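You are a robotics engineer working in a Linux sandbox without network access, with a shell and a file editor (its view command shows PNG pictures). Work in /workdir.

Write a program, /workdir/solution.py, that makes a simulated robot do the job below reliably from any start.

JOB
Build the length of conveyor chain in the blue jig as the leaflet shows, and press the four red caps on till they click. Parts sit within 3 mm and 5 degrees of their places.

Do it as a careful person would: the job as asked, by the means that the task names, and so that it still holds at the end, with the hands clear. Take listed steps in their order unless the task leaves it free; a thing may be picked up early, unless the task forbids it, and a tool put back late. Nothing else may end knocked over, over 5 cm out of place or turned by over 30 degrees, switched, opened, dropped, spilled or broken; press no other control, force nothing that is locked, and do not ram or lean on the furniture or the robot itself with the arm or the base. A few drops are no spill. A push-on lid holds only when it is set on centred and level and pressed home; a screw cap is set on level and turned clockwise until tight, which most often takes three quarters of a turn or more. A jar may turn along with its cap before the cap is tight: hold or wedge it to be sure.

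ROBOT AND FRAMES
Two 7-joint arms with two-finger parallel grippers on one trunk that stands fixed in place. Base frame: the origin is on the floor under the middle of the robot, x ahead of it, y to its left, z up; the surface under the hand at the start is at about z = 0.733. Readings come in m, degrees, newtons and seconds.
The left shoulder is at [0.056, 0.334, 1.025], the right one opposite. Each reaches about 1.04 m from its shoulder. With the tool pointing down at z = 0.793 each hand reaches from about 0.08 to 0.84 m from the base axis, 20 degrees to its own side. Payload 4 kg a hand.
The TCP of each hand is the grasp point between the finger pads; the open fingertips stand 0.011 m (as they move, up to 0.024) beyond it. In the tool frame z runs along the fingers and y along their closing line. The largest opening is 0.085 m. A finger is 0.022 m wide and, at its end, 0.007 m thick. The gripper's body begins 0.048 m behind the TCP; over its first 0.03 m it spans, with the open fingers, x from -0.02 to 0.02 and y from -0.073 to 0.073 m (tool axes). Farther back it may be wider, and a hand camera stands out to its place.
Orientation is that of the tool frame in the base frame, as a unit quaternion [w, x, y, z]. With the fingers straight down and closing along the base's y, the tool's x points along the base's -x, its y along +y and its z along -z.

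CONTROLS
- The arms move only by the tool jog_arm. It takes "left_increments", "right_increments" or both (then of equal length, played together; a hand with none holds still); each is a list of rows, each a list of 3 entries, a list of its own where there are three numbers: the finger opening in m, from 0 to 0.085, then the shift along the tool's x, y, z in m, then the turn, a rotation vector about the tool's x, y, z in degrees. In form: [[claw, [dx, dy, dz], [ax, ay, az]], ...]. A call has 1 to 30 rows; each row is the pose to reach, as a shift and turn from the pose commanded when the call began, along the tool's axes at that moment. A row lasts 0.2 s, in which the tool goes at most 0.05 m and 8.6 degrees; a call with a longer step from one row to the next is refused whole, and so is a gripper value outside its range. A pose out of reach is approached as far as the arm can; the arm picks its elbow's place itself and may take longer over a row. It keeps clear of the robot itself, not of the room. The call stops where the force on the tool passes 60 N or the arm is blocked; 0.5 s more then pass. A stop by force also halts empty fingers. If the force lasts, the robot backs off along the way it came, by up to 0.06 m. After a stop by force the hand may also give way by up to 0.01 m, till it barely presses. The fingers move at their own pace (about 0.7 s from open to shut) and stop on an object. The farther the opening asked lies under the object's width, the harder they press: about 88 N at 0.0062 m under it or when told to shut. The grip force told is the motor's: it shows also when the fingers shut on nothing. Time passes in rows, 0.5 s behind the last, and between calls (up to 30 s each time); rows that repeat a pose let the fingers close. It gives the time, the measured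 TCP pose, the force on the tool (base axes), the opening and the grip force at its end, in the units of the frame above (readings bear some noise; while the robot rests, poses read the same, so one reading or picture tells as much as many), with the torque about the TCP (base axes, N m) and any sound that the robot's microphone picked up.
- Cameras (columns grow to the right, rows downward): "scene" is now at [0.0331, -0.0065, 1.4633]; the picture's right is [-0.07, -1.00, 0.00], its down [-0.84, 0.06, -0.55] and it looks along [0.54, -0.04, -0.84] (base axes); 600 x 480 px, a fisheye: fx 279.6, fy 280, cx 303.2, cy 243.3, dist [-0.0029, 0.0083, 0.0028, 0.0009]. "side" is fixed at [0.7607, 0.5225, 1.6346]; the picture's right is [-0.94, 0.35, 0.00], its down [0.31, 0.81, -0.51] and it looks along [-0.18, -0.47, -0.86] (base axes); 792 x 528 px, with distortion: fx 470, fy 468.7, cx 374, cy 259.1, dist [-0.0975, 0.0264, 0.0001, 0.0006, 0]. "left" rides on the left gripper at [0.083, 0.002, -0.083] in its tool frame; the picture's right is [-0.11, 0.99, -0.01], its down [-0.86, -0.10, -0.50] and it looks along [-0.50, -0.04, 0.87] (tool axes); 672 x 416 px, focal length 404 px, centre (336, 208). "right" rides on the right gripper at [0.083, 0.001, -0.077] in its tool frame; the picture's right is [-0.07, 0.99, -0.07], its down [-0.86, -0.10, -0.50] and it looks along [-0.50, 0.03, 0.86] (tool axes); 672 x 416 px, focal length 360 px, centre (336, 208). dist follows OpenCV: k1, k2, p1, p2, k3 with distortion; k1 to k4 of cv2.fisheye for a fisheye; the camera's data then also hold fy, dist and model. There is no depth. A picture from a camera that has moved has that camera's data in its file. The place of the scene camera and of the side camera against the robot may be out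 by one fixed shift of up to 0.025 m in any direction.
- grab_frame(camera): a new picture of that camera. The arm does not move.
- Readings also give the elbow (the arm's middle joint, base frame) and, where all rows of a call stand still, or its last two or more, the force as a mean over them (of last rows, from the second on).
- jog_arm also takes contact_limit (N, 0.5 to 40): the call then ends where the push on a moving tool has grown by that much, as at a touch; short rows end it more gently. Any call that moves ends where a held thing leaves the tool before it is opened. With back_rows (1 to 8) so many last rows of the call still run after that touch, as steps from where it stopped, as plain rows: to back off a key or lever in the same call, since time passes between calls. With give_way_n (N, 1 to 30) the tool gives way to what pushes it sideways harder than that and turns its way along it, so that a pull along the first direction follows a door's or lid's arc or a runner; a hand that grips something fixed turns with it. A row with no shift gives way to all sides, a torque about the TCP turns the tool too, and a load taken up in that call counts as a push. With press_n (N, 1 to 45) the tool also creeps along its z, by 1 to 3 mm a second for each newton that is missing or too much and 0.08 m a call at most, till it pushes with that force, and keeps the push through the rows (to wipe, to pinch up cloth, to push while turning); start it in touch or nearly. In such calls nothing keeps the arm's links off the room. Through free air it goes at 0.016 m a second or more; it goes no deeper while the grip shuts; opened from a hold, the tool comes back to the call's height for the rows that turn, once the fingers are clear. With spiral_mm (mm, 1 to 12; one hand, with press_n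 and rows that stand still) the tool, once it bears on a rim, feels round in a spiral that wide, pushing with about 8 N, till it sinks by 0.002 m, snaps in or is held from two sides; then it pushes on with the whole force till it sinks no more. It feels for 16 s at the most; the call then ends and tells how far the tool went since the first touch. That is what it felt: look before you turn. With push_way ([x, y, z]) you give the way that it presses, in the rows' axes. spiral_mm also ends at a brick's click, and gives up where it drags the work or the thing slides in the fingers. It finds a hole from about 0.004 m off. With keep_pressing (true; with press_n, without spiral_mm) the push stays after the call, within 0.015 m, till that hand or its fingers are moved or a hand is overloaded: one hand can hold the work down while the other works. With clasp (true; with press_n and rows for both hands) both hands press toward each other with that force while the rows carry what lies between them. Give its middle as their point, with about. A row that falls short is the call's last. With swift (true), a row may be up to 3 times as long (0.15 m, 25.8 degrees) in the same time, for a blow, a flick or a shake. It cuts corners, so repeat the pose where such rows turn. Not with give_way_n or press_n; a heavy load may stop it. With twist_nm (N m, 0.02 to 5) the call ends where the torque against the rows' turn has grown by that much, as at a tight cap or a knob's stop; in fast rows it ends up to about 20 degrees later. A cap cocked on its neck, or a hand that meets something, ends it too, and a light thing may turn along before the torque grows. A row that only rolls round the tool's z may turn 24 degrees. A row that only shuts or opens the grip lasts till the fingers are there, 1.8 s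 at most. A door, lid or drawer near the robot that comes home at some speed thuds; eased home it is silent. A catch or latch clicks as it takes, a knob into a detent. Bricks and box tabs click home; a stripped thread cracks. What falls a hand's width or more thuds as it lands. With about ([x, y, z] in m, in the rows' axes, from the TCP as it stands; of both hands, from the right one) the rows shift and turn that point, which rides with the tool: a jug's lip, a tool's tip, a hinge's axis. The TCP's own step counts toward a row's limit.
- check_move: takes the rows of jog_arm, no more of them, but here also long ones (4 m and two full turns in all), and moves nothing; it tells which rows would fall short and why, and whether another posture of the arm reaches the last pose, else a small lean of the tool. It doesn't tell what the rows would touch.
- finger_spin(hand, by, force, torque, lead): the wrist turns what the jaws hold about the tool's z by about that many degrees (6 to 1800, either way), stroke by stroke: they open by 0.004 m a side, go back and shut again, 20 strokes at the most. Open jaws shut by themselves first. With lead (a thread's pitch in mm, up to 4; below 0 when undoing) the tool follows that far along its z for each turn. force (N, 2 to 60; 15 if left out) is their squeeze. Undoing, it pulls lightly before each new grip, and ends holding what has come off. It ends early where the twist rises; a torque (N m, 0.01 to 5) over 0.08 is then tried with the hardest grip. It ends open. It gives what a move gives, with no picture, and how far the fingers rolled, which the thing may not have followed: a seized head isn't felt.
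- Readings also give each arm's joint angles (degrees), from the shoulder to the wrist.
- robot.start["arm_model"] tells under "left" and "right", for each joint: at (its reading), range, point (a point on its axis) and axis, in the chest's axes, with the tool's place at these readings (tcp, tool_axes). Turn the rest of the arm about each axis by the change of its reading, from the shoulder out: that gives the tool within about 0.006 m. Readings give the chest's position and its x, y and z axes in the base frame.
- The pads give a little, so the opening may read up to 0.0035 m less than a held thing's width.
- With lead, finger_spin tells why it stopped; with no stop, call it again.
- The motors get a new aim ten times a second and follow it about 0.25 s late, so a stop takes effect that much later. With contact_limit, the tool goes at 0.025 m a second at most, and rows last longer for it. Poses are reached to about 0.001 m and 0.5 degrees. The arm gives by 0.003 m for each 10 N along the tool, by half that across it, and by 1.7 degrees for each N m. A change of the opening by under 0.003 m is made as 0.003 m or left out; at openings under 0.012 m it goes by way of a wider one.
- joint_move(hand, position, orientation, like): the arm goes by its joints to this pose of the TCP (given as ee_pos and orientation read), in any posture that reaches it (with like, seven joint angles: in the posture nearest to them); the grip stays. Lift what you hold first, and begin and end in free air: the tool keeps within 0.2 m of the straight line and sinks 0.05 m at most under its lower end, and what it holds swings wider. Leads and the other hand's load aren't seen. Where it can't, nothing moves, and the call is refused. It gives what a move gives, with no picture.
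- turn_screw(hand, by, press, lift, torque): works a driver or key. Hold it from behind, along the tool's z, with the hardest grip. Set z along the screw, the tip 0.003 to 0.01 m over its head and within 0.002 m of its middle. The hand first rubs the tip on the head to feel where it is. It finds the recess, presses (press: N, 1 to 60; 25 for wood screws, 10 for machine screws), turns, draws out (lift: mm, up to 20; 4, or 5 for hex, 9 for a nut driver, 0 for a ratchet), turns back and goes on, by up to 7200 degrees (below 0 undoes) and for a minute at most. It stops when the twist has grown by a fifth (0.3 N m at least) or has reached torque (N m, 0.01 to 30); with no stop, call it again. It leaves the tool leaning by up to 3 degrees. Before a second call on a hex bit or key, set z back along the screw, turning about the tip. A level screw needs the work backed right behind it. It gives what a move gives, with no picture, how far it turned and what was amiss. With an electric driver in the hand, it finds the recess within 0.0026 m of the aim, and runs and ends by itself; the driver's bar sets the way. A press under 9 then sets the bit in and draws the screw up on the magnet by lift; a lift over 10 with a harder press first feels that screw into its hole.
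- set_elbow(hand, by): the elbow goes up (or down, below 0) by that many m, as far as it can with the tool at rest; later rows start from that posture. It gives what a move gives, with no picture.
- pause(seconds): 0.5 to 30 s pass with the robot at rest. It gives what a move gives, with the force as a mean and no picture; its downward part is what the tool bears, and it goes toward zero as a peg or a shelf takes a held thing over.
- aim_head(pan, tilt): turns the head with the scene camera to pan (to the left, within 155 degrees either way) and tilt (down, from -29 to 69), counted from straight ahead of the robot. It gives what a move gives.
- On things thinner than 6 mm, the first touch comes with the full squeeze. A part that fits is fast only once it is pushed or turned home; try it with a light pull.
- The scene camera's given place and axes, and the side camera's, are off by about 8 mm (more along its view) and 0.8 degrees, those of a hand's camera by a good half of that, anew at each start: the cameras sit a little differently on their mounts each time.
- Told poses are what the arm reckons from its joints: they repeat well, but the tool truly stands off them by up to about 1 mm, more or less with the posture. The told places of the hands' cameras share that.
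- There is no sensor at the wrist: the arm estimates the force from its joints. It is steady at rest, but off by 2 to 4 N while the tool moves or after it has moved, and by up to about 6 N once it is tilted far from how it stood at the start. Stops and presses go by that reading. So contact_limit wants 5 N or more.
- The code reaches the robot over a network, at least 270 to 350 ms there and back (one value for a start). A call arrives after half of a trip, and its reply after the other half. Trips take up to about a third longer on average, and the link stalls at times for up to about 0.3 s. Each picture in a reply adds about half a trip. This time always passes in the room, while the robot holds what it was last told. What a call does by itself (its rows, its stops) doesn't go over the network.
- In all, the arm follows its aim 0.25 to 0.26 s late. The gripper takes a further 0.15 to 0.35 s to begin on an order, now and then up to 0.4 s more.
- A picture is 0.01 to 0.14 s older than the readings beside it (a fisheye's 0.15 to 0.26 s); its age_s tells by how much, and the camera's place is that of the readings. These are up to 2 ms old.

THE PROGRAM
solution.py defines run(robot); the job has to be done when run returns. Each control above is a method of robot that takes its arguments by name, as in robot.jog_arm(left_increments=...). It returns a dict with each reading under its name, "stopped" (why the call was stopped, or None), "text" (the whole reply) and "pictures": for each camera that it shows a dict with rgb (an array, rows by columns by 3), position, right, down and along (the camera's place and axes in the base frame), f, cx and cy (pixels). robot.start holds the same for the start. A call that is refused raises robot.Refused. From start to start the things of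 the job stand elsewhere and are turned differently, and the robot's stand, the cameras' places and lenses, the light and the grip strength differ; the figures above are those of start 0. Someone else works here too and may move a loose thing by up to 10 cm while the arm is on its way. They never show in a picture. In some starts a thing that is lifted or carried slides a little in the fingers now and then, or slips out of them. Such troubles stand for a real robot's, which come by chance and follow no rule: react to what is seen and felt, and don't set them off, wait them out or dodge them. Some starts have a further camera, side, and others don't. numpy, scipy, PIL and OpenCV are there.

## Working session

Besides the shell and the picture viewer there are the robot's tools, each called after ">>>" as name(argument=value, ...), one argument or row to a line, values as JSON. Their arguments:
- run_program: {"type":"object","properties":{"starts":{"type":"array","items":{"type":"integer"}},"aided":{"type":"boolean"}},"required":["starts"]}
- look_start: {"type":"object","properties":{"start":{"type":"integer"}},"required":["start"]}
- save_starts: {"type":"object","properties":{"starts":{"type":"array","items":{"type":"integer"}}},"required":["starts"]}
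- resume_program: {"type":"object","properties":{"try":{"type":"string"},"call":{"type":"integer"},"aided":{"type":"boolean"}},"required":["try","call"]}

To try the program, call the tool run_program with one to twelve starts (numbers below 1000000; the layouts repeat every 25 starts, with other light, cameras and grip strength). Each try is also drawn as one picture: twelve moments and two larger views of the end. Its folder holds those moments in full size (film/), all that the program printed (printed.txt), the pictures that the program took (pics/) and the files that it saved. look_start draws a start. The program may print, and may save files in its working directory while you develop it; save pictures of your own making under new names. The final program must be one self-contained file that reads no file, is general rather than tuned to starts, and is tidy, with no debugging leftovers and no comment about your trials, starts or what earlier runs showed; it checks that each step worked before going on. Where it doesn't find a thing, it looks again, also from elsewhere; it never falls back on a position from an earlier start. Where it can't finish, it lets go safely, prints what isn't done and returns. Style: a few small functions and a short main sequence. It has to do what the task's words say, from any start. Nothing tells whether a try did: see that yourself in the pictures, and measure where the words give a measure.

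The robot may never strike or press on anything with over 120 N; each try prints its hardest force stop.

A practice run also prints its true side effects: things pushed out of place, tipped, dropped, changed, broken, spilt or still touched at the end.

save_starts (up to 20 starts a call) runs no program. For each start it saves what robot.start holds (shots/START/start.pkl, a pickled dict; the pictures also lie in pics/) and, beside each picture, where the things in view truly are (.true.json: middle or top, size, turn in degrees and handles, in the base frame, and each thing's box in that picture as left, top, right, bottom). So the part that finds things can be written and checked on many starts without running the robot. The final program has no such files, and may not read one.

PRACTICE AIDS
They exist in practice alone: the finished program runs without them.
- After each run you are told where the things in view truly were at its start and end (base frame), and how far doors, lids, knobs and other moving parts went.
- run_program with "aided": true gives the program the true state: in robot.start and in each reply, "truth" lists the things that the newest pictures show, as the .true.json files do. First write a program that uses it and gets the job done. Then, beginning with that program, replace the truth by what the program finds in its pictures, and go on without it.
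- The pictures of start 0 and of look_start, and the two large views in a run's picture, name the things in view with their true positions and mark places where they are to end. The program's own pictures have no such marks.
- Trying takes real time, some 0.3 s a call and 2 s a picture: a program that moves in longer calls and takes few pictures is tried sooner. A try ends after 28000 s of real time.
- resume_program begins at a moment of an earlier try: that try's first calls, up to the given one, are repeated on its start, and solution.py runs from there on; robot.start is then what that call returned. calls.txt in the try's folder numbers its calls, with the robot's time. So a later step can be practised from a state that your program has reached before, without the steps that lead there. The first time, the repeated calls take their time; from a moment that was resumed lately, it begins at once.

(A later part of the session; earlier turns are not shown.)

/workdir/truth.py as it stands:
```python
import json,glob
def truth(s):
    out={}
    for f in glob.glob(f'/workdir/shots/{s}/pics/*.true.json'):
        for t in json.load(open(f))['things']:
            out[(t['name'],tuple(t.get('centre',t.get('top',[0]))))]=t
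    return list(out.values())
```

```bash
cd /workdir; cat src/c_vision.py src/d_arm.py
```

```text
# ---------------------------------------------------------------- pictures

SIGHT_STEPS = np.r_[0.7, 1.5, np.arange(3, 50, 2.5), np.arange(52, 110, 4)] * MM
BINS = 12


def camera_frame(picture):
    axes = np.transpose([picture["right"], picture["down"], picture["along"]])
    return pose(picture["position"], Rotation.from_matrix(axes).as_rotvec(degrees=True))


def find_edges(image):
    """Edge points to a fraction of a pixel, the angles of their normals, and their strengths (0 to 1)."""
    gx, gy = cv2.Sobel(image, -1, 1, 0) / 8, cv2.Sobel(image, -1, 0, 1) / 8
    xx, yy, xy = (gx * gx).mean(2), (gy * gy).mean(2), (gx * gy).mean(2)
    angle, size = np.arctan2(2 * xy, xx - yy) / 2, np.sqrt(np.hypot(2 * xy, xx - yy))
    v, u = np.indices(size.shape, np.float32)
    nu, nv = np.cos(angle), np.sin(angle)
    ahead, behind = (cv2.remap(size, u + k * nu, v + k * nv, cv2.INTER_LINEAR) for k in (1, -1))
    floor = max(0.8, 3.2 * np.quantile(size, 0.4))
    peak = (size > floor) & (size >= ahead) & (size > behind)
    peak[:2] = peak[-2:] = peak[:, :2] = peak[:, -2:] = False
    _, labels, stats, _ = cv2.connectedComponentsWithStats(peak.astype(np.uint8))
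    peak &= stats[labels, cv2.CC_STAT_AREA] >= 5
    shift = (ahead - behind)[peak] / (2 * (2 * size - ahead - behind)[peak])
    places = np.c_[u[peak] + shift * nu[peak], v[peak] + shift * nv[peak]]
    return places, angle[peak], np.minimum(size[peak] / (2.5 * floor), 1)


def with_direction(places, angles, weight):
    return np.c_[places, weight * np.cos(2 * angles), weight * np.sin(2 * angles)]


def edge_maps(places, angles, size, slack):
    """For each edge direction, a map that is high within `slack` cells of such an edge and nil at its border."""
    maps, cells = np.zeros((BINS, size[1], size[0]), np.float32), np.rint(places).astype(int)
    inside = np.all((cells >= 0) & (cells < size), axis=1)
    for k in range(BINS):
        blank = np.ones(maps.shape[1:], np.uint8)
        blank[tuple(cells[inside & (abs(np.sin(angles - k * np.pi / BINS)) < 0.3), ::-1].T)] = 0
        distance = cv2.distanceTransform(blank, cv2.DIST_L2, 3)[1:-1, 1:-1]
        maps[k, 1:-1, 1:-1] = np.exp(-np.minimum(distance / slack, 5) ** 2)
    return maps


def normal_angles(tangents):
    return np.arctan2(tangents[:, 0], -tangents[:, 1])


def bins_of(angles):
    return np.rint(angles * BINS / np.pi).astype(int) % BINS


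def find_tints(image):
    """Each pixel's redness, yellowness and darkness, judged against the light table top."""
    light = image.sum(2)
    table = image[(light >= np.quantile(light, 0.7)) & (light <= np.quantile(light, 0.9))].mean(0)
    return np.log((image + 8) / (table + 8)) @ np.float32([[1, 0, 0], [-1, 1, -1], [0, -1, 0]])


class View:
    """A hand camera's picture with its edges, and where the tool and the camera stood."""

    def __init__(self, picture, tool, mount, gap):
        self.tool, self.mount, self.gap = tool, mount, gap
        self.focal, self.centre = picture["f"], np.array([picture["cx"], picture["cy"]]) - 0.5
        self.image = cv2.GaussianBlur(np.asarray(picture["rgb"], np.float32), (0, 0), 0.8)
        self.size = np.array(self.image.shape[1::-1])
        self.places, self.angles, self.strengths = find_edges(self.image)
        self.tree = cKDTree(with_direction(self.places, self.angles, 4))
        self.tints = find_tints(self.image)

    @property
    def camera(self):
        return self.tool @ self.mount

    @property
    def fingers(self):
        return fingers_at(self.tool, self.gap)

    def maps(self):
        strong = self.strengths > 0.5
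        return edge_maps(self.places[strong], self.angles[strong], self.size, 3)

    def moved(self, tool, gap):
        """The same camera on a hand that stands elsewhere, to foresee what it would show."""
        other = copy.copy(self)
        other.tool, other.gap = tool, gap
        return other

    def pixels(self, seen):
        return self.focal * seen[..., :2] / np.maximum(seen[..., 2:], 0.01) + self.centre

    def project(self, points):
        return self.pixels(apply(inv(self.camera), points))

    def inside(self, pixels, margin=3):
        return np.all((pixels >= margin) & (pixels < self.size - 1 - margin), axis=-1)

    def on_level(self, pixels, height):
        """Where the rays through the pixels meet the level plane at that height."""
        slopes = (np.atleast_2d(pixels) - self.centre) / self.focal
        rays = np.c_[slopes, np.ones(len(slopes))] @ self.camera[:3, :3].T
        eye = self.camera[:3, 3]
        return eye + rays * (height - eye[2]) / np.minimum(rays[:, 2:], -0.05)

    def tint(self, points):
        u, v = np.clip(np.rint(self.project(points)).astype(int), 0, self.size - 1).T
        return np.median(self.tints[v, u], axis=0)

    def hidden(self, points, bodies, margin=-0.1 * MM, steps=SIGHT_STEPS):
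        rays = points[:, None] + unit(self.camera[:3, 3] - points)[:, None] * steps[:, None]
        return (clearance(rays, bodies, 2 * MM) < margin).any(1)

    def behind_fingers(self, points):
        eye = self.camera[:3, 3]
        rays = points - eye
        return self.hidden(eye + unit(rays) * np.minimum(norm(rays, axis=1), 0.17)[:, None], self.fingers, 0.7 * MM)

    def outline(self, body, others=(), stride=1, margin=3):
        """The body's edge points that this view should show, in its own frame, with their tangents."""
        local, tangents = (a[::stride] for a in body.shape.edges((inv(body.frame) @ self.camera)[:3, 3]))
        points = apply(body.frame, local)
        keep = self.inside(self.project(points), margin)
        keep[keep] = ~self.hidden(points[keep], [body], steps=SIGHT_STEPS[:21])
        keep[keep] = ~self.hidden(points[keep], others)
        if body.kind != "finger" and margin > 0:
            keep[keep] = ~self.behind_fingers(points[keep])
        return local[keep], tangents[keep]

    def drawn(self, seen_frame, outline):
        """Pixels and normal angles of an outline whose frame is given in the camera's axes."""
        local, tangents = outline
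        pixels = self.pixels(apply(seen_frame, local))
        return pixels, normal_angles(self.pixels(apply(seen_frame, local + 0.1 * MM * tangents)) - pixels)

    def match(self, seen_frame, outline):
        """For each outline point: the nearest like edge point, the normal, and how far the match is trusted."""
        pixels, angles = self.drawn(seen_frame, outline)
        nearest = self.tree.query(with_direction(pixels, angles, 4))[1]
        normals = np.c_[np.cos(angles), np.sin(angles)]
        offsets = self.places[nearest] - pixels
        aside = offsets[:, 0] * normals[:, 1] - offsets[:, 1] * normals[:, 0]
        alike = (abs(np.sin(self.angles[nearest] - angles)) < 0.4) & (abs(aside) < 1.5 + 0.3 * norm(offsets, axis=1))
        return self.places[nearest], normals, self.strengths[nearest] * alike

    def support(self, body, others=()):
        """For each edge point of the body that should show, how well it does (0 to 1)."""
        outline, seen = self.outline(body, others), inv(self.camera) @ body.frame
        found, normals, trust = self.match(seen, outline)
        miss = ((self.drawn(seen, outline)[0] - found) * normals).sum(1)
        return trust * np.exp(-(miss / 1.3) ** 2)

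    def slide(self, body, reach, others=(), stride=3):
        """Slides the body's outline over the picture: the best score and the body shifted there on its level."""
        outline = self.outline(body, others, stride)
        if len(outline[0]) < 10:
            return 0.0, body
        pixels, angles = self.drawn(inv(self.camera) @ body.frame, outline)
        count = int(reach * self.focal / apply(inv(self.camera), body.middle)[2] / 2) + 1
        shifts = 2 * np.arange(-count, count + 1)
        u, v = (np.clip(np.rint(pixels[:, k, None]).astype(int) + shifts, 0, self.size[k] - 1) for k in (0, 1))
        scores = self.maps[bins_of(angles)[:, None, None], v[:, :, None], u[:, None, :]].mean(0)
        row, column = np.unravel_index(scores.argmax(), scores.shape)
        anchor = apply(body.frame, outline[0].mean(0))
        goal = self.on_level(self.project(anchor) + shifts[[column, row]], anchor[2])[0]
        return float(scores[row, column]), body.at(pose(goal - anchor) @ body.frame)

    def fitted(self, body, spread, others=()):
        """The body at the pose that suits the edges best; it may move by about `spread` (mm, degrees, own axes)."""
        free = np.diag(np.multiply(spread, [MM, MM, MM, 1, 1, 1]))[np.flatnonzero(spread)]
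        seen, values = inv(self.camera) @ body.frame, np.zeros(len(free))

        def change(trial):
            return pose(*(trial @ free).reshape(2, 3))

        for gates in ((4, 3, 2.2, 1.6), (1.3, 1.0, 1.0)):
            outline = self.outline(body.at(body.frame @ change(values)), others)
            for gate in gates:
                found, normals, trust = self.match(seen @ change(values), outline)
                miss, *stepped = [((self.pixels(apply(seen @ change(trial), outline[0])) - found) * normals).sum(1)
                                  for trial in [values, *(values + 0.01 * np.eye(len(free)))]]
                slopes, step = (stepped - miss) / 0.01, 0 * values
                for _ in range(3):
                    weighted = slopes * trust / (1 + ((miss + step @ slopes) / gate) ** 2) ** 2 / (2 * gate) ** 2
                    step = -np.linalg.solve(weighted @ slopes.T + np.eye(len(free)), weighted @ miss + values)
                values = values + step
        return body.at(body.frame @ change(values))


class Plan:
    """A view's edges as seen from above, for finding level outlines anywhere on the table."""
    CELL, RIM = 1.5 * MM, 36

    def __init__(self, view, level, low, high):
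        self.eye, self.level = view.camera[:3, 3], level
        corners = view.on_level(grid((0, view.size[0]), (0, view.size[1])), level)[:, :2]
        self.low = np.maximum(corners.min(0), low) - self.RIM * self.CELL
        size = np.maximum((np.minimum(corners.max(0), high) - self.low) / self.CELL + self.RIM, 2 * self.RIM + 1)
        places = view.on_level(view.places, level)
        ahead = view.on_level(view.places + np.c_[-np.sin(view.angles), np.cos(view.angles)], level)
        self.maps = edge_maps((places[:, :2] - self.low) / self.CELL, normal_angles(ahead - places),
                              size.astype(int), 1.7)

    def search(self, rings, height, yaws):
        """Where the rings, at that height over the table, meet edges: (place, yaw) pairs, the best first."""
        points, tangents = map(np.vstack, zip(*(ring(0, r, a, 0, 0, 0, 4 * MM) for r, a in rings)))
        zoom = (self.eye[2] - self.level) / (self.eye[2] - self.level - height)
        rows, columns = np.subtract(self.maps.shape[1:], 2 * self.RIM)
        scores = np.zeros((len(yaws), rows, columns), np.float32)
        for score, turn in zip(scores, (pose(turn=(0, 0, yaw)) for yaw in yaws)):
            cells = np.rint(apply(turn, points) * zoom / self.CELL).astype(int) + self.RIM
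            for k, (u, v, _) in zip(bins_of(normal_angles(apply(turn, tangents))), np.clip(cells, 0, 2 * self.RIM)):
                score += self.maps[k, v:v + rows, u:u + columns]
        best = scores.max(0)
        peaks = np.argwhere((best > 0.42 * len(points)) & (best == cv2.dilate(best, np.ones((13, 13)))))
        return [(self.eye + (np.r_[self.low + np.add((u, v), self.RIM) * self.CELL, self.level] - self.eye) / zoom,
                 yaws[scores[:, v, u].argmax()]) for v, u in sorted(peaks, key=lambda peak: -best[tuple(peak)])]
# ---------------------------------------------------------------- arms

PARKS = {"left": (0.36, 0.42, 1.02), "right": (0.36, -0.33, 1.02)}
SWIVELS = np.radians(np.arange(-60, 61, 7.5))


def tool_pose(place, heading=0.0, lean=0.0, roll=0.0):
    """Fingers down with the camera toward the heading; a lean swings the fingertips that way."""
    return pose(place, (0, 0, heading)) @ pose(turn=(0, -lean, 0)) @ pose(turn=(180 + roll, 0, 0))


def swing(axis, angles):
    """Rotation matrices about the y axis (1) or the z axis (2) for an array of angles."""
    out = np.zeros(np.shape(angles) + (3, 3))
    i, j = (axis + 1) % 3, (axis + 2) % 3
    out[..., axis, axis] = 1
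    out[..., i, i] = out[..., j, j] = np.cos(angles)
    out[..., j, i], out[..., i, j] = np.sin(angles), -np.sin(angles)
    return out


class Linkage:
    """An arm as a ball shoulder, an elbow and a ball wrist: good enough to choose postures."""

    def __init__(self, model, side):
        points = np.array(model["arm_model"][side]["point"])
        self.shoulder = points[1] + model["chest position"]
        self.head = np.array(model["pictures"]["scene"]["position"])
        self.lengths = norm(np.diff([*points[[1, 3, 5]], model["arm_model"][side]["tcp"]], axis=0), axis=1)
        self.other_park = PARKS["left" if side == "right" else "right"]
        self.signs = np.array([-1, 1, 1, 1, 1, 1, 1] if side == "left" else [1, 1, -1, 1, -1, 1, -1])

    def tool(self, joints):
        angles, out = self.signs * joints, pose(self.shoulder)
        for k, length in enumerate(self.lengths):
            out = out @ pose(turn=(0, 0, angles[2 * k])) @ pose(turn=(0, angles[2 * k + 1], 0)) @ pose(UP * length)
        return out @ pose(turn=(0, 0, angles[6] + 180))

    def postures(self, tools):
        """For each tool pose and elbow swivel: the joint angles and their strain (1 or more is ruled out)."""
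        tools = np.asarray(tools)[..., None, :, :]
        upper, fore, hand = self.lengths
        wrist = tools[..., :3, 3] - hand * tools[..., :3, 2]
        span = norm(wrist - self.shoulder, axis=-1, keepdims=True)
        out = (wrist - self.shoulder) / span
        left = unit(np.cross(UP, out))
        along = np.clip((span ** 2 + upper ** 2 - fore ** 2) / (2 * span), -upper, upper)
        aside = np.cos(SWIVELS)[:, None] * np.cross(out, left) + np.sin(SWIVELS)[:, None] * left
        elbow = self.shoulder + along * out + np.sqrt(upper ** 2 - along ** 2) * aside
        axes, angles = np.eye(3), []
        for link in (elbow - self.shoulder, wrist - elbow, tools[..., :3, 2]):
            x, y, z = np.moveaxis((link[..., None, :] @ axes)[..., 0, :], -1, 0)
            angles += [np.arctan2(y, x), np.arctan2(np.hypot(x, y), z)]
            axes = axes @ swing(2, angles[-2]) @ swing(1, angles[-1])
        x, y, _ = np.moveaxis((-tools[..., None, :3, 0] @ axes)[..., 0, :], -1, 0)
        joints = np.degrees(np.stack(angles + [np.arctan2(y, x)], -1)) * self.signs
        wall_limit = np.minimum(-0.375, wrist[..., 1] + 0.08)
        apart = np.hypot(np.maximum(wrist[..., 0] - self.other_park[0] - 0.05, 0), wrist[..., 1] - self.other_park[1])
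        nearness = [(span[..., 0] - 0.66) / 0.062, (0.36 - span[..., 0]) / 0.085, (0.26 - apart) / 0.07,
                    (50 - joints[..., 5]) / 28, (joints[..., 5] - 90) / 20,
                    (abs(joints[..., 0]) - 60) / 50, (abs(joints[..., 2]) - 70) / 50,
                    (abs(joints[..., 4]) - 80) / 70, (abs(joints[..., 6]) - 110) / 52,
                    (0.32 - norm(elbow - self.head, axis=-1)) / 0.09, (wall_limit + 0.04 - elbow[..., 1]) / 0.04]
        nearness = np.maximum(np.broadcast_arrays(*nearness, abs(SWIVELS) / 1.3), 0)
        return joints, np.where(nearness.max(0) < 1, (nearness ** 2).sum(0) / len(nearness), nearness.max(0))

    def strain(self, tools):
        return self.postures(tools)[1].min(-1)

    def posture(self, tool, like, pull):
        joints, strain = self.postures(tool)
        return joints[np.argmin(strain + pull * (((joints - like) / 90) ** 2).sum(-1))]

    def route(self, first, last, probes, floor, depth=3):
        """Postures through which joint moves keep the tool near the straight line and its probes over the floor."""
        start, end = self.tool(first), self.tool(last)
        shares = np.linspace(0.1, 0.9, 5)
        between = [self.tool(first + share * (last - first)) for share in shares]
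        off = np.array([t[:3, 3] for t in between]) - start[:3, 3] - np.outer(shares, (end - start)[:3, 3])
        lowest = min(apply(tool, probes)[:, 2].min() for tool in between)
        if depth == 0 or (lowest > floor and norm(off, axis=1).max() < 0.04):
            return [last]
        tool = pose(-off[2]) @ between[2]
        tool = raised(tool, max(floor + 0.025 - apply(tool, probes)[:, 2].min(), 0))
        middle = self.posture(tool, (first + last) / 2, 5)
        return self.route(first, middle, probes, floor, depth - 1) + self.route(middle, last, probes, floor, depth - 1)


class Arm:
    """Moves one hand to poses in the base frame and takes its pictures."""

    def __init__(self, robot, side):
        self.robot, self.side, self.reply = robot, side, robot.start
        self.outward = 1 if side == "left" else -1
        self.linkage = Linkage(robot.start, side)
        self.aim, self.opening = self.tool, min(self.gap, FULL_GAP)
        self.held, self.view, self.floor = None, None, 0.85  # the held part's frame is given in the tool's axes
        self.told_mount = self.mount = inv(self.tool) @ camera_frame(robot.start["pictures"][side])

    @property
    def tool(self):
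        turn = Rotation.from_quat(np.roll(self.reply[self.side + "_orientation"], -1))
        return pose(self.reply[self.side + "_ee_pos"], turn.as_rotvec(degrees=True))

    @property
    def gap(self):
        return self.reply[self.side + "_finger_gap"]

    @property
    def force(self):
        return np.array(self.reply[self.side + "_ft_force"])

    @property
    def joints(self):
        return np.array(self.reply[self.side + "_joint angles"])

    def jog(self, goal=None, opening=None, step=0.03, rest=0, **options):
        """Goes straight to the goal, by `step` a row; false if the move was stopped or fell short."""
        change = inv(self.aim) @ (self.aim if goal is None else goal)
        shift, turn = change[:3, 3], turn_of(change)
        self.opening = self.opening if opening is None else float(np.clip(opening, 0, FULL_GAP))
        count = min(int(max(norm(shift) / step, norm(turn) / 6)) + 1, 30 - rest)
        shares = np.minimum(np.arange(1, count + rest + 1) / count, 1)
        rows = [[self.opening, (share * shift).tolist(), (share * turn).tolist()] for share in shares]
        self.reply = self.robot.jog_arm(**{self.side + "_increments": rows}, **options)
        arrived = not self.reply["stopped"] and "out of reach" not in self.reply["text"]
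        self.aim = self.aim @ change if arrived and "press_n" not in options else self.tool
        return arrived

    def travel(self, goal):
        """Goes to the goal by the joints, through postures that keep the elbow in and the wrist bent."""
        probes = grid((-0.011, 0.011), (-self.gap / 2 - 0.007, self.gap / 2 + 0.007), [fingertip(self.gap)])
        if self.held:
            probes = np.vstack([probes, apply(self.held.frame, self.held.shape.points)])
        floor = min(self.floor, *(apply(tool, probes)[:, 2].min() - 0.003 for tool in (self.tool, goal)))
        route = self.linkage.route(self.joints, self.linkage.posture(goal, self.joints, 0.01), probes, floor)
        for joints, stop in zip(route, [self.linkage.tool(joints) for joints in route[:-1]] + [goal]):
            quaternion = np.roll(Rotation.from_matrix(stop[:3, :3]).as_quat(), 1)
            self.reply = self.robot.joint_move(hand=self.side, position=stop[:3, 3].tolist(),
                                               orientation=quaternion.tolist(), like=joints.tolist())
            self.aim = self.tool if self.reply["stopped"] else stop
            if self.reply["stopped"]:
                raise Trouble(self.reply["stopped"])

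    def park(self):
        if norm(self.aim[:3, 3] - PARKS[self.side]) > 0.01:
            self.travel(tool_pose(PARKS[self.side]))

    def viewpoints(self, target, distance, heading, lean):
        """Reachable tool poses whose camera faces the target, those nearest to the heading and lean first."""
        angles = grid(np.arange(-135, 136, 15), np.arange(0, 66, 5))
        sight = apply(self.mount, UP * distance)
        tools = np.array([tool_pose(target, *pair) for pair in angles]) @ pose(-sight)
        strain = self.linkage.strain(tools)
        order = np.argsort(5 * strain + (((angles - (heading, lean)) / (70, 25)) ** 2).sum(1))
        return tools[order[strain[order] < 1]]

    def look(self):
        self.reply = self.robot.pause(seconds=0.5)
        picture = self.robot.grab_frame(camera=self.side)["pictures"][self.side]
        self.view = View(picture, camera_frame(picture) @ inv(self.told_mount), self.mount, self.gap)
        return self.view
```

```bash
cd /workdir; cat src/e_scene.py src/f_grips.py
```

```text
# ---------------------------------------------------------------- what stands on the table

def blue_patch(view, level):
    """The frame and the length of a blue patch of the jig's size, or None."""
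    for blueness in (0.5, 0.35, 0.25, 0.18):
        mask = np.uint8(view.tints[..., :2].sum(2) < -blueness)
        for contour in cv2.findContours(mask, cv2.RETR_EXTERNAL, cv2.CHAIN_APPROX_NONE)[0]:
            middle, sides, angle = cv2.minAreaRect(np.float32(view.on_level(contour[:, 0], level + 0.012)[:, :2]))
            if 0.29 < max(sides) < 0.39 and 3.8 * min(sides) < max(sides) < 5.5 * min(sides) \
                    and view.inside(contour, 1).all():
                return pose((*middle, level), (0, 0, (angle + 90 * np.argmax(sides)) % 180)), max(sides)
    return None


def fit_jig(view, jig):
    """The jig where this view shows it, starting from a rough pose."""
    ray = jig.middle - view.camera[:3, 3]
    trials = [view.slide(jig.at(pose(share * ray) @ jig.frame @ pose(turn=(0, 0, turn))), 0.025)
              for share, turn in grid(np.linspace(-0.036, 0.036, 7), np.linspace(-2, 2, 5))]
    return view.fitted(max(trials, key=lambda trial: trial[0])[1], [10, 10, 10, 1, 1, 2])


class Calibration:
    """Finds the jig's pose, the kit's scale and how the cameras sit on the hands, from views of jig and fingers."""

    def __init__(self, arms, frame, scale):
        self.arms, self.frame, self.first_scale, self.marks = arms, frame, scale, []
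        self.take(np.zeros(17))

    def take(self, values):
        for arm, step in zip(self.arms, values[5:].reshape(2, 6)):
            arm.mount = nudged(arm.told_mount, step * [4 * MM, 4 * MM, 4 * MM, 0.5, 0.5, 0.5])
        self.scale = self.first_scale + 0.05 * values[4]
        self.jig_frame = self.frame @ pose(0.015 * values[:3], (0, 0, 3 * values[3]))

    def misses(self, values):
        self.take(values)
        misses = [values]
        for arm, view, kind, points, pixels in self.marks:
            view.mount = arm.mount
            places = apply(self.jig_frame, points * self.scale) if kind == "jig" else points
            misses.append((view.project(places) - pixels).ravel() / 0.7)
        return np.concatenate(misses)

    def add(self, arm, view):
        """Takes one more view into account; false if the jig does not show in it."""
        jig = fit_jig(view, Body("jig", kit_shapes(self.scale)["jig"], self.jig_frame))
        support = view.support(jig)
        if support.sum() < max(100, 0.3 * len(support)):
            return False
        points = view.outline(jig)[0][::len(support) // 10]
        self.marks.append((arm, view, "jig", points / self.scale, view.project(apply(jig.frame, points))))
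        for finger in view.fingers:
            tip = np.array([[0, 0.008, 0.002]])
            seen = view.fitted(view.slide(finger, 0.008, stride=1)[1], [3, 3, 3, 0.3, 0.3, 0.3])
            self.marks.append((arm, view, "finger", apply(finger.frame, tip), view.project(apply(seen.frame, tip))))
        self.take(least_squares(self.misses, np.zeros(17), loss="soft_l1").x)
        return True


class Scene:
    """The fixed things, the parts that lie loose and the parts that are built in."""
    LOW, HIGH = (0.24, -0.6), (1.04, 0.54)

    def __init__(self, jig_frame, scale):
        self.scale, self.shapes, self.table = scale, kit_shapes(scale), jig_frame[2, 3]
        self.jig = Body("jig", self.shapes["jig"], jig_frame)
        self.fixed, self.loose, self.built, self.seen_from = [self.jig], [], [], {}
        self.strays = set()  # kinds that may lie otherwise than they were laid out

    def find_leaflet(self, view):
        trials = [view.slide(Body("leaflet", shape, pose(self.jig.frame[:3, 3], (0, 0, yaw - 90))
                                  @ pose((0, 0.245, 0), (62, 0, 0))), 0.07)
                  for shape in map(leaflet_shape, np.arange(0.84, 1.13, 0.02)) for yaw in np.arange(-18, 19, 1.5)]
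        score, leaflet = max(trials, key=lambda trial: trial[0])
        if score > 0.6:
            self.fixed.append(leaflet)
        return score > 0.6

    def guesses(self, view):
        """Parts that the outlines in the view could belong to."""
        plan, size = Plan(view, self.table, self.LOW, self.HIGH), self.scale * MM
        plates, links = ["inner plate", "outer plate"], ["pin link", "bush link"]
        for kinds, level, rings, height in [(links + [kind for kind in plates if kind in self.strays], 0, [(14.85, HALF)], 3),
                                            (plates, RACK_HEIGHT, [(14.85, HALF)], 3),
                                            (["roller"], 0, [(15.7, 0), (10.3, 0)], 16), (["cap"], 0, [(11.25, 0)], 9)]:
            rings = np.multiply(rings, size)
            around = ring(0, rings[0, 0] + 0.008, rings[0, 1], 0, 0, 0, 0.004)[0]
            for place, yaw in plan.search(rings, level + height * size, np.arange(0, 180, 6 if rings[0, 1] else 180)):
                frame = pose(place - UP * height * size, (0, 0, yaw))
                on_wood = view.tint(apply(frame, around))[0] > 0.05
                if on_wood == (level > 0) or not rings[0, 1]:
                    yield from (Body(kind, self.shapes[kind], frame) for kind in kinds)

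    def in_sight(self, view, part):
        middle = apply(part.frame, [UP * 0.005])
        return (view.inside(view.project(middle[0]), 10) and not view.behind_fingers(middle)[0]
                and not view.hidden(middle, self.fixed + self.built, steps=np.arange(0, 0.4, 0.008))[0])

    def judged(self, view, part):
        """How well the view bears the part out (0 to 1; None if it can't tell), and the part fitted to it."""
        others = self.fixed + self.built
        if not self.in_sight(view, part):
            return None, part
        _, top, radius, half = part.shape.slabs[0][:4]
        spots = ring(top, radius * (0.82 if part.kind == "roller" else 0.55), half / 4, 0, 0, 0, 4 * MM)[0]
        colours = colour_of(view.tint(apply(part.frame, spots)))
        if STEPS[part.kind].colour not in colours or "red" in colour_of(view.tint([part.middle])) - colours:
            return 0.0, part
        part = view.fitted(view.slide(part, 0.004, others)[1], [3, 3, 0, 0, 0, 5 * (half > 0)], others)
        support = view.support(part, others)
        return support.mean() if len(support) > 0.6 * len(view.outline(part, margin=-1000)[0]) else None, part

    def notice(self, view):
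        """Brings the list of loose parts up to date with the view; returns those that it shows."""
        eye, claims = view.camera[:3, 3], []
        for guess in self.loose + list(self.guesses(view)):
            (score, part), known = self.judged(view, guess), guess in self.loose
            if score is not None and score > (0.38 if known else 0.55):
                claims.append(((score - 0.35) * len(view.outline(part)[0]) ** 0.5, part))
                self.seen_from[part] = norm(part.middle - eye)
            if known and (score is None or norm(part.middle - eye) > 1.5 * self.seen_from[guess] and score > 0.2):
                claims.append((0, guess))
        before, self.loose = self.loose, []
        for _, part in sorted(claims, key=lambda claim: -claim[0]):
            core = apply(part.frame, part.shape.points[::4] * (0.8, 0.7, 0))[:, :2]
            columns = np.array([(x, y, self.table + z) for x, y in core for z in (0.003, 0.0175)])
            if clearance(columns, self.loose + [self.jig]).min() > 0:
                self.loose.append(part)
        return [part for part in self.loose if part not in before]

    def add_rack(self):
        """The rack runs along the row of plates."""
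        places = np.array([part.frame[:2, 3] for part in self.loose if part.frame[2, 3] > self.table + 0.01])
        if len(places) > 1:
            x, y = np.linalg.svd(places - places.mean(0))[2][0]
            half = np.ptp(places @ (x, y)) / MM / 2 + 24
            shape = Shape([slab(0, 6, a=half, b=54)] + [slab(0, 14.5, a=half, b=5, y=k * 31.5) for k in BOTH])
            self.fixed.append(Body("rack", shape, pose((*places.mean(0), self.table),
                                                       (0, 0, np.degrees(np.arctan2(y, x))))))

    def seat(self, kind, number):
        """Where a part belongs, set on the posts as they were last seen."""
        frame = self.jig.frame @ pose(np.array([number * HALF, 0, STEPS[kind].height]) * MM * self.scale)
        posts = np.array([apply(inv(frame) @ body.frame, (x, y, 0))[:2] for body in [self.jig] + self.built
                          if body.kind in STEPS[kind].carriers for _, _, r, _, _, x, y, _ in body.shape.slabs if r and x])
        if not len(posts):
            return frame
        ends = [posts[norm(posts - (k * self.shapes[kind].slabs[0][3], 0), axis=1).argmin()] for k in BOTH]
        x, y = ends[0] - ends[1]
        return frame @ pose((*np.mean(ends, 0), 0), (0, 0, np.degrees(np.arctan2(y, x))))

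    def register(self, view, held=()):
        """Lines the view up with the jig; returns the change from the scene's frame to the arm's own reckoning."""
        change = view.fitted(self.jig, [1, 1, 1, 0.1, 0.1, 0.2], self.built + list(held)).frame @ inv(self.jig.frame)
        view.tool = inv(change) @ view.tool
        return change
# ---------------------------------------------------------------- choosing grips

CARRY = 0.095  # how high over the table a part is carried
PLAY = 0.009  # how much wider than the part the fingers come down
LEANS = (-20, -10, 0, 10, 20, 30, 40, 50)
Grip = namedtuple("Grip", "frame width cost")  # the tool's pose in the part's frame
Choice = namedtuple("Choice", "cost arm part grip")


def grip_at(x, low, width, heading, lean, roll, cost):
    """A grip at x along the part, with the pads' lowest corners `low` mm over its underside."""
    aside, slant = 6 * np.clip(lean / 25, -1, 1), np.radians(abs(lean))
    height = low + 5 * np.cos(slant) + (11 - abs(aside)) * np.sin(slant)
    frame = tool_pose((x, 0, height * MM), heading, lean, roll) @ pose((aside * MM, 0, 5 * MM - fingertip(width)))
    return Grip(frame, width, cost + ((lean - 25) / 50) ** 2)


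@functools.cache
def grips_of(kind, shape):
    """Ways to hold a part, apart from those that its symmetry adds."""
    _, _, radius, half = shape.slabs[0][:4]
    if not half:
        return [grip_at(0, low, 2 * radius, 0, lean, 0, low / 15) for low, lean in grid((2.5, 5), LEANS)]
    if "plate" in kind:
        return [grip_at(x, low, 2 * radius, 0, lean, roll, (low + 4) / 15 + abs(x) * 20 + abs(roll) ** 0.5 / 3)
                for x, low, lean, roll in grid((0, -0.008, 0.008), (-4, -2, -0.5), LEANS, range(-18, 19, 6))]
    _, top, radius = shape.slabs[1][:3]
    lows = top / MM - np.array([17, 11] if top < 0.035 else [27, 18])
    across_both = [grip_at(0, low, 2 * (half + radius), 90, lean, 0, (low - lows[0]) / 40)
                   for low, lean in grid(lows, LEANS)]
    return across_both + [grip_at(half, lows[0], 2 * radius, heading, lean, 0, 1)
                          for heading, lean in grid(range(0, 360, 20), LEANS)]


def symmetries(shape):
    return np.array([pose(turn=(0, 0, turn)) for turn in range(0, 360, 180 if shape.slabs[0][3] else 15)])


def pose_costs(arm, scene, tools, gaps, but=None):
    """What each tool pose costs in strain and in nearness to things; infinite where it can't be taken."""
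    gaps = np.broadcast_to(gaps, tools.shape[:-2])
    above = tools.copy()
    above[..., 2, 3] = np.maximum(tools[..., 2, 3], scene.table + CARRY + 0.03)
    strain = np.maximum(arm.linkage.strain(tools), arm.linkage.strain(above))
    turning = norm(tools[..., :3, :3] - arm.aim[:3, :3], axis=(-1, -2))
    costs = np.where(strain < 1, 6 * strain + 0.1 * turning, np.inf)
    things = [body for body in scene.fixed + scene.built + scene.loose if body is not but]
    for gap in np.unique(gaps[strain < 1]):
        chosen = (gaps == gap) & (strain < 1)
        points = hand_points(gap) @ tools[chosen, :3, :3].swapaxes(1, 2) + tools[chosen, None, :3, 3]
        room = np.minimum(clearance(points, things), clearance(points + UP * 0.004, things)).min(1)
        room = np.where(points[..., 2].min(1) < scene.table + 0.5 * MM, 0, room)
        costs[chosen] += np.where(room > MM, 2 * (1 - room / 0.01) ** 4, np.inf)
    return costs


def grip_costs(arm, scene, part, frame, grips, but=None):
    """The cost of each grip in each of its symmetric copies, with the part at that frame."""
    tools = frame @ symmetries(part.shape) @ np.array([grip.frame for grip in grips])[:, None]
    return pose_costs(arm, scene, tools, np.array([[grip.width + PLAY] for grip in grips]), but)


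def choose_grip(arms, scene, part, seat):
    """The best way to pick the part up; one that can't go on to the seat costs a change of grip."""
    grips, choices = grips_of(part.kind, part.shape), []
    for arm in arms:
        costs = grip_costs(arm, scene, part, part.frame, grips, part)
        usable = np.flatnonzero(np.isfinite(costs.min(1)))
        if len(usable):
            onward = grip_costs(arm, scene, part, seat, [grips[k] for k in usable]).min(1)
            for k, cost in zip(usable, np.minimum(onward, 5)):
                frame = symmetries(part.shape)[costs[k].argmin()] @ grips[k].frame
                choices.append(Choice(costs[k].min() + grips[k].cost + cost, arm, part, grips[k]._replace(frame=frame)))
    return min(choices, key=lambda choice: choice.cost, default=Choice(np.inf, None, part, None))
```

```bash
cd /workdir; cat src/g_work.py; cat dev.py 2>/dev/null || cat src/dev.py; cat load.py dbg.py
```

```text
# ---------------------------------------------------------------- the work

SQUEEZE = 0.007


class Worker:
    """Works with one hand at a time while the other is parked."""

    def __init__(self, robot):
        self.robot, self.scene = robot, None
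        self.arms = self.left, self.right = [Arm(robot, side) for side in PARKS]
        self.arm = self.right

    def use(self, arm):
        (self.left if arm is self.right else self.right).park()
        self.arm = arm

    def look_at(self, arm, target, distance, heading=0, lean=30):
        self.use(arm)
        arm.travel(arm.viewpoints(target, distance, heading, lean)[0])
        return arm.look()

    def survey(self):
        """Calibrates the cameras on the jig and looks over the table."""
        view = self.look_at(self.right, (0.58, -0.03, 0.733), 0.4)
        frame, length = blue_patch(view, 0.733)
        calibration, views = Calibration(self.arms, frame, length / 0.337), [(self.right, view)]
        calibration.add(self.right, view)
        for arm in (self.right, self.left):
            jig, out = calibration.jig_frame[:3, 3], arm.outward
            if arm is self.left:
                views.append((arm, self.look_at(arm, (0.58, -0.03, 0.733), 0.4)))
                calibration.add(*views[-1])
            calibration.add(arm, self.look_at(arm, jig + (0, 0.04 * out, 0.015), 0.22, -80 * out, 15))
            calibration.add(arm, self.look_at(arm, jig + (-0.01, 0.02 * out, 0.015), 0.23, 0, 45))
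            views.append((arm, self.look_at(arm, (0.48, 0.25 * out - 0.02, jig[2]), 0.42, 0, 15)))
            views.append((arm, self.look_at(arm, (0.8, 0.27 * out - 0.03, jig[2]), 0.42, 0, 45)))
        self.scene = Scene(calibration.jig_frame, calibration.scale)
        views.append((self.left, self.look_at(self.left, jig + (0.23, 0, 0), 0.47, 0, 55)))
        self.scene.find_leaflet(views[-1][1])
        for arm, view in views:
            view.mount, arm.floor = arm.mount, self.scene.table + CARRY - 0.015
            self.scene.notice(view)
        self.scene.add_rack()

    def approach(self, kind, number):
        """Brings a hand over the handiest part of that kind and chooses the grip by a close look."""
        scene, seat = self.scene, self.scene.seat(kind, number)
        choices = [choose_grip(self.arms, scene, part, seat) for part in scene.loose if part.kind == kind]
        choice = min(choices, key=lambda c: c.cost + 0.3 * (c.arm is not self.arm))
        for _ in range(3):
            if choice.arm is None:
                break
            _, arm, part, grip = choice
            self.use(arm)
            if arm.opening < FULL_GAP:
                arm.jog(opening=FULL_GAP)
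            arm.travel(raised(part.frame, scene.table + CARRY - part.frame[2, 3]) @ grip.frame)
            seen = [other for other in scene.notice(arm.look())
                    if other.kind == kind and norm(other.middle - part.middle) < 0.012]
            if not seen:
                raise Trouble(f"the {kind} is no longer where it was")
            choice = choose_grip([arm], scene, seen[0], seat)
            if choice.arm and norm(turn_of(inv(arm.aim) @ choice.part.frame @ choice.grip.frame)) < 25:
                return choice
        raise Trouble(f"there is no room to grip the {kind}")

    def pick(self, part, grip):
        arm, tool = self.arm, part.frame @ grip.frame
        high = raised(tool, self.scene.table + CARRY - part.frame[2, 3])
        near = pose(0.015 * (UP - tool[2, 1] * tool[:3, 1])) @ tool
        arm.jog(high, grip.width + PLAY, rest=4)
        if arm.jog(near, step=0.005, contact_limit=10):
            arm.jog(tool, step=0.002, contact_limit=7)
        if norm((arm.tool - tool)[:3, 3]) > 0.0025:
            raise Trouble(f"the fingers met something on their way to the {part.kind}")
        arm.jog(opening=grip.width - SQUEEZE)
        if not -0.0045 < arm.gap - grip.width < 0.0025:
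            raise Trouble(f"the fingers missed the {part.kind}")
        arm.held = part.at(inv(arm.tool) @ part.frame)
        arm.held.frame[1, 3] = inv(grip.frame)[1, 3]
        self.scene.loose.remove(part)
        if not arm.jog(high, step=0.012):
            raise Trouble(f"the {part.kind} could not be lifted")

    def hover(self, number):
        """Carries the part to where the camera sees both it and its seat."""
        arm, scene = self.arm, self.scene
        seat, turns = scene.seat(arm.held.kind, number), symmetries(arm.held.shape)
        costs = pose_costs(arm, scene, seat @ turns @ inv(arm.held.frame), arm.opening + SQUEEZE + PLAY)
        if np.isinf(costs.min()):
            raise Trouble("the seat can't be reached with this grip")
        arm.held.frame = arm.held.frame @ inv(turns[costs.argmin()])
        above = raised(seat, scene.table + CARRY - seat[2, 3]) @ inv(arm.held.frame)
        marks = apply(seat, np.vstack([arm.held.shape.points[::9] * (1, 1, 0) + UP * z for z in (0, 0.02)]))

        def merit(shift):
            view = arm.view.moved(pose(shift) @ above, arm.gap)
            shown = view.inside(view.project(marks), 40) & ~view.behind_fingers(marks)
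            shown &= ~view.hidden(marks, [arm.held.at(view.tool @ arm.held.frame)], MM)
            return shown.mean() - 2 * norm(shift) - arm.linkage.strain(view.tool)

        shifts = grid(np.linspace(-0.06, 0.06, 7), np.linspace(-0.06, 0.06, 7), [0])
        arm.travel(pose(max(shifts, key=merit)) @ above)

    def sight(self, number):
        """Measures the part in the fingers and its seat in one picture; returns the tool's pose for seating it."""
        arm, scene = self.arm, self.scene
        view = arm.look()
        part = arm.held.at(view.tool @ arm.held.frame)
        part = view.fitted(view.slide(part, 0.006)[1], [2, 2, 0, 1, 1, 3 * (part.shape.slabs[0][3] > 0)])
        note("held", view, [part], was=arm.held.frame, now=inv(view.tool) @ part.frame)
        arm.held = part.at(inv(view.tool) @ part.frame)
        change = scene.register(view, [part])
        part = part.at(view.tool @ arm.held.frame)
        for body in scene.built:
            others = [scene.jig, part] + [other for other in scene.built if other is not body]
            if body.kind in STEPS[part.kind].carriers:
                body.frame = view.fitted(body, [0.5, 0.5, 0, 0, 0, 1], others).frame
        note("seat", view, [scene.jig, part] + scene.built, change=change, jig=scene.jig.frame)
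        return change @ scene.seat(part.kind, number) @ inv(arm.held.frame)

    def insert(self, goal):
        arm, kind, size = self.arm, self.arm.held.kind, self.scene.scale * MM

        def short():
            note("short", mm=(arm.tool - goal)[:3, 3] / MM)
            return arm.tool[2, 3] - goal[2, 3]

        arm.jog(raised(goal, (CHAIN_TOP + 5 - STEPS[kind].height) * size), step=0.01, rest=1)
        arm.jog(raised(goal, -2 * MM), step=1.2 * MM, contact_limit=6)
        if short() > (8 * size if kind == "cap" else 1.5 * MM):
            arm.jog(rest=2, press_n=10, spiral_mm=3, push_way=(-arm.aim[2, :3]).tolist())
        if kind == "cap":
            short()
            arm.jog(rest=12, press_n=42, push_way=(-arm.aim[2, :3]).tolist())
        if short() > 1.5 * MM:
            raise Trouble(f"the {kind} did not go home")

    def let_go(self):
        arm = self.arm
        arm.jog(opening=arm.gap + PLAY)
        arm.held = None
        arm.jog(raised(arm.aim, max(arm.floor + 0.04 - arm.aim[2, 3], 0)), step=0.01)

    def check(self, kind, number, spot):
        arm, scene = self.arm, self.scene
        arm.jog(spot, FULL_GAP, rest=3)
        view, others = arm.look(), [scene.jig] + scene.built
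        part = Body(kind, scene.shapes[kind], scene.seat(kind, number))
        scene.register(view, [part])
        seen = view.fitted(part, [1, 1, 2, 0, 0, 1], others)
        note("check", view, [seen] + others, was=part.frame, now=seen.frame)
        scene.built.append(view.fitted(part, [1, 1, 0, 0, 0, 1], others))

    def fit(self, kind, number):
        note("=====", kind=kind, number=number)
        for _ in range(3):
            try:
                choice = self.approach(kind, number)
                self.pick(choice.part, choice.grip)
                break
            except Trouble as trouble:
                print(trouble)
                self.let_go()
        self.hover(number)
        spot = self.arm.aim
        self.insert(self.sight(number))
        self.let_go()
        self.check(kind, number, spot)


def run(robot):
    worker = Worker(robot)
    worker.survey()
    for kind, step in STEPS.items():
        for number in step.seats:
            worker.fit(kind, number)
    worker.arm.park()
# ---- development only
import pickle as _pk, time as _tm, traceback as _tb
_LOG=[];_look=Arm.look;_T0=_tm.time();_F=open('notes.txt','w',buffering=1);_PIC={};_W=[];_N=[0]
_print=print
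def print(*a): _print(*a);_print('PRINT',*a,file=_F)
def _r(a,n=1): return np.round(np.asarray(a,float),n).tolist()
def note(tag,view=None,bodies=(),**k):
    out=[]
    if 'was' in k:
        d=inv(k.pop('was'))@k.pop('now');out+=['d',_r(d[:3,3]*1e3),_r(turn_of(d))]
    if 'change' in k:
        j=k.pop('jig');d=inv(j)@k.pop('change')@j;out+=['jig',_r(d[:3,3]*1e3),_r(turn_of(d),2)]
    if view is not None:
        out+=['v%d'%view.no]
        if bodies:
            s=view.support(bodies[0],bodies[1:]);out+=['sup',round(float(s.mean()),2) if len(s) else None,len(s)]
        _LOG.append(dict(t='note',tag=tag,no=view.no,tool=view.tool.copy(),mount=view.mount,bodies=[(b.kind,b.frame.copy()) for b in bodies]))
    if tag=='=====':
        s=_W[0].scene;_LOG.append(dict(t='state',call=_N[0],k=k,loose=[(b.kind,b.frame.copy()) for b in s.loose],built=[(b.kind,b.frame.copy()) for b in s.built],fixed=[(b.kind,b.frame,b.shape.high) for b in s.fixed]))
        if not any(e['t']=='cal' for e in _LOG): _LOG.append(dict(t='cal',jig=s.jig.frame,scale=s.scale,mounts={a.side:a.mount for a in _W[0].arms}))
        _pk.dump(_LOG,open('log.pkl','wb'))
    _print(tag,*out,*[f'{a}={_r(b,2) if isinstance(b,(np.ndarray,float)) else b}' for a,b in k.items()],file=_F)
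def _mylook(self):
    v=_look(self);v.no=sum(e['t']=='view' for e in _LOG)
    _LOG.append(dict(t='view',pic={a:b for a,b in _PIC.items() if a!='rgb'},side=self.side,tool=v.tool,mount=v.mount,told=self.told_mount,gap=v.gap,clock=self.reply['clock'],no=v.no))
    return v
Arm.look=_mylook
_wi=Worker.__init__
def _myinit(self,robot): _W.append(self);_wi(self,robot)
Worker.__init__=_myinit
def _wrap(robot,name):
    f=getattr(robot,name)
    def g(**k):
        try: o=f(**k)
        except robot.Refused as e: _print('  REFUSED',name,e,k if name=='joint_move' else '',file=_F);raise
        _N[0]+=1
        if name=='grab_frame': _PIC.update(o['pictures'][k['camera']]);return o
        sd=k.get('hand') or ('left' if 'left_increments' in k else 'right' if 'right_increments' in k else _W[0].arm.side)
        ex=[l for l in o['text'].split('\n') if not l.startswith(('left_','right_','clock','chest','head','left joints','right joints'))]
        R=Rotation.from_quat(np.roll(o[sd+'_orientation'],-1)).as_matrix()
        if name!='pause' or ex: _print(' ',_N[0],name[:3],sd[0],o['clock'],_r(o[sd+'_ee_pos'],4),'H%.0f L%.0f R%.0f'%tuple(np.degrees([np.arctan2(R[0,1],-R[1,1]),np.arcsin(R[2,0]),np.arcsin(R[2,1])])),'g%.1f'%(o[sd+'_finger_gap']*1e3),'F',_r(o[sd+'_ft_force']),*[f'{a}={b}' for a,b in k.items() if a in('contact_limit','press_n','spiral_mm','give_way_n')],*ex,file=_F)
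        return o
    setattr(robot,name,g)
_run=run
def run(robot):
    for n in('jog_arm','joint_move','pause','grab_frame'): _wrap(robot,n)
    try: _run(robot)
    except Exception: print(_tb.format_exc()[-450:]);_F.write(_tb.format_exc())
    finally:
        _pk.dump(_LOG,open('log.pkl','wb'));print('real',round(_tm.time()-_T0),'cpu',round(_tm.process_time()))
import types,glob,pickle,sys,os,time
S=types.ModuleType('S')
_src=''.join(open(f).read().rstrip('\n')+'\n\n\n' for f in sorted(glob.glob('/workdir/src/[a-y]_*.py')))
open('/workdir/v/_all.py','w').write(_src)
exec(compile(_src,'/workdir/v/_all.py','exec'),S.__dict__)
globals().update({k:v for k,v in S.__dict__.items() if not k.startswith('__')})
from truth import truth
import dbg
LOGS={24:'runs/007_start24/log.pkl',9:'runs/008_start9/log.pkl',3:'runs/008_start3/log.pkl'}
def old_views(st):
    L=pickle.load(open(LOGS[st],'rb'));C=pickle.load(open(f'cal{st}.pkl','rb'))
    V=[]
    for l,(t,m) in zip(L,C):
        v=View(l,t,m,l['gap']);v.tag=l['tag'];v.side=l['side'];V.append(v)
    return V
def table_z(st): return float(np.mean([t['foot_top_z'][0] for t in truth(st) if 'plate' not in t['name']]))
import json
def run_log(d): return pickle.load(open(f'/workdir/runs/{d}/log.pkl','rb'))
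def run_views(d,which=None,final=True):
    L=run_log(d);cal=[e for e in L if e['t']=='cal'];E=[e for e in L if e['t']=='view']
    F=[f for f in sorted(glob.glob(f'/workdir/runs/{d}/pics/*.png'),key=lambda f:int(os.path.basename(f).split('_')[0])) if not os.path.basename(f).startswith('000_')][-len(E):]
    V=[]
    for i,(e,f) in enumerate(zip(E,F)):
        if which is not None and i not in which: continue
        v=View(dict(e['pic'],rgb=cv2.imread(f)[...,::-1]),e['tool'],cal[0]['mounts'][e['side']] if cal and final else e['mount'],e['gap']);v.side=e['side'];v.no=i;v.file=f;V.append(v)
    return V,(cal[0] if cal else None)
import cv2,numpy as np
def overlay(S,view,bodies,others=None,z=2,box=None,text=''):
    im=cv2.resize((255*(np.clip(view.image,0,255)/255)**.75).astype(np.uint8)[...,::-1],None,fx=z,fy=z,interpolation=cv2.INTER_CUBIC)
    for b in bodies:
        oth=[o for o in (bodies if others is None else others) if o is not b]
        if b.kind=='finger': oth=[]
        ol=view.outline(b,oth)
        if not len(ol[0]): continue
        px=view.project(S.apply(b.frame,ol[0]));sup=view.support(b,oth)
        for p,s in zip(px,sup):
            cv2.circle(im,tuple(np.rint(((p+.5)*z-.5)*8).astype(int)),7,(0,int(255*s),int(255*(1-s))),-1,cv2.LINE_AA,3)
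    if box is not None:
        u,v,r=box;im=cv2.getRectSubPix(im,(int(2*r*z),int(2*r*z)),(float(u*z),float(v*z)))
    cv2.putText(im,text,(4,16),0,.55,(255,0,255),1)
    return im
def sheet(ims,cols,path):
    H=max(i.shape[0] for i in ims);W=max(i.shape[1] for i in ims)
    ims=[cv2.copyMakeBorder(i,0,H-i.shape[0],0,W-i.shape[1],0) for i in ims]
    while len(ims)%cols: ims.append(ims[0]*0)
    cv2.imwrite(path,np.vstack([np.hstack(ims[i:i+cols]) for i in range(0,len(ims),cols)]))
def tint(view):
    pal=np.array([[200,200,200],[0,0,255],[0,220,255],[255,80,0],[0,0,0]],np.uint8)
    return pal[view.tints]
```

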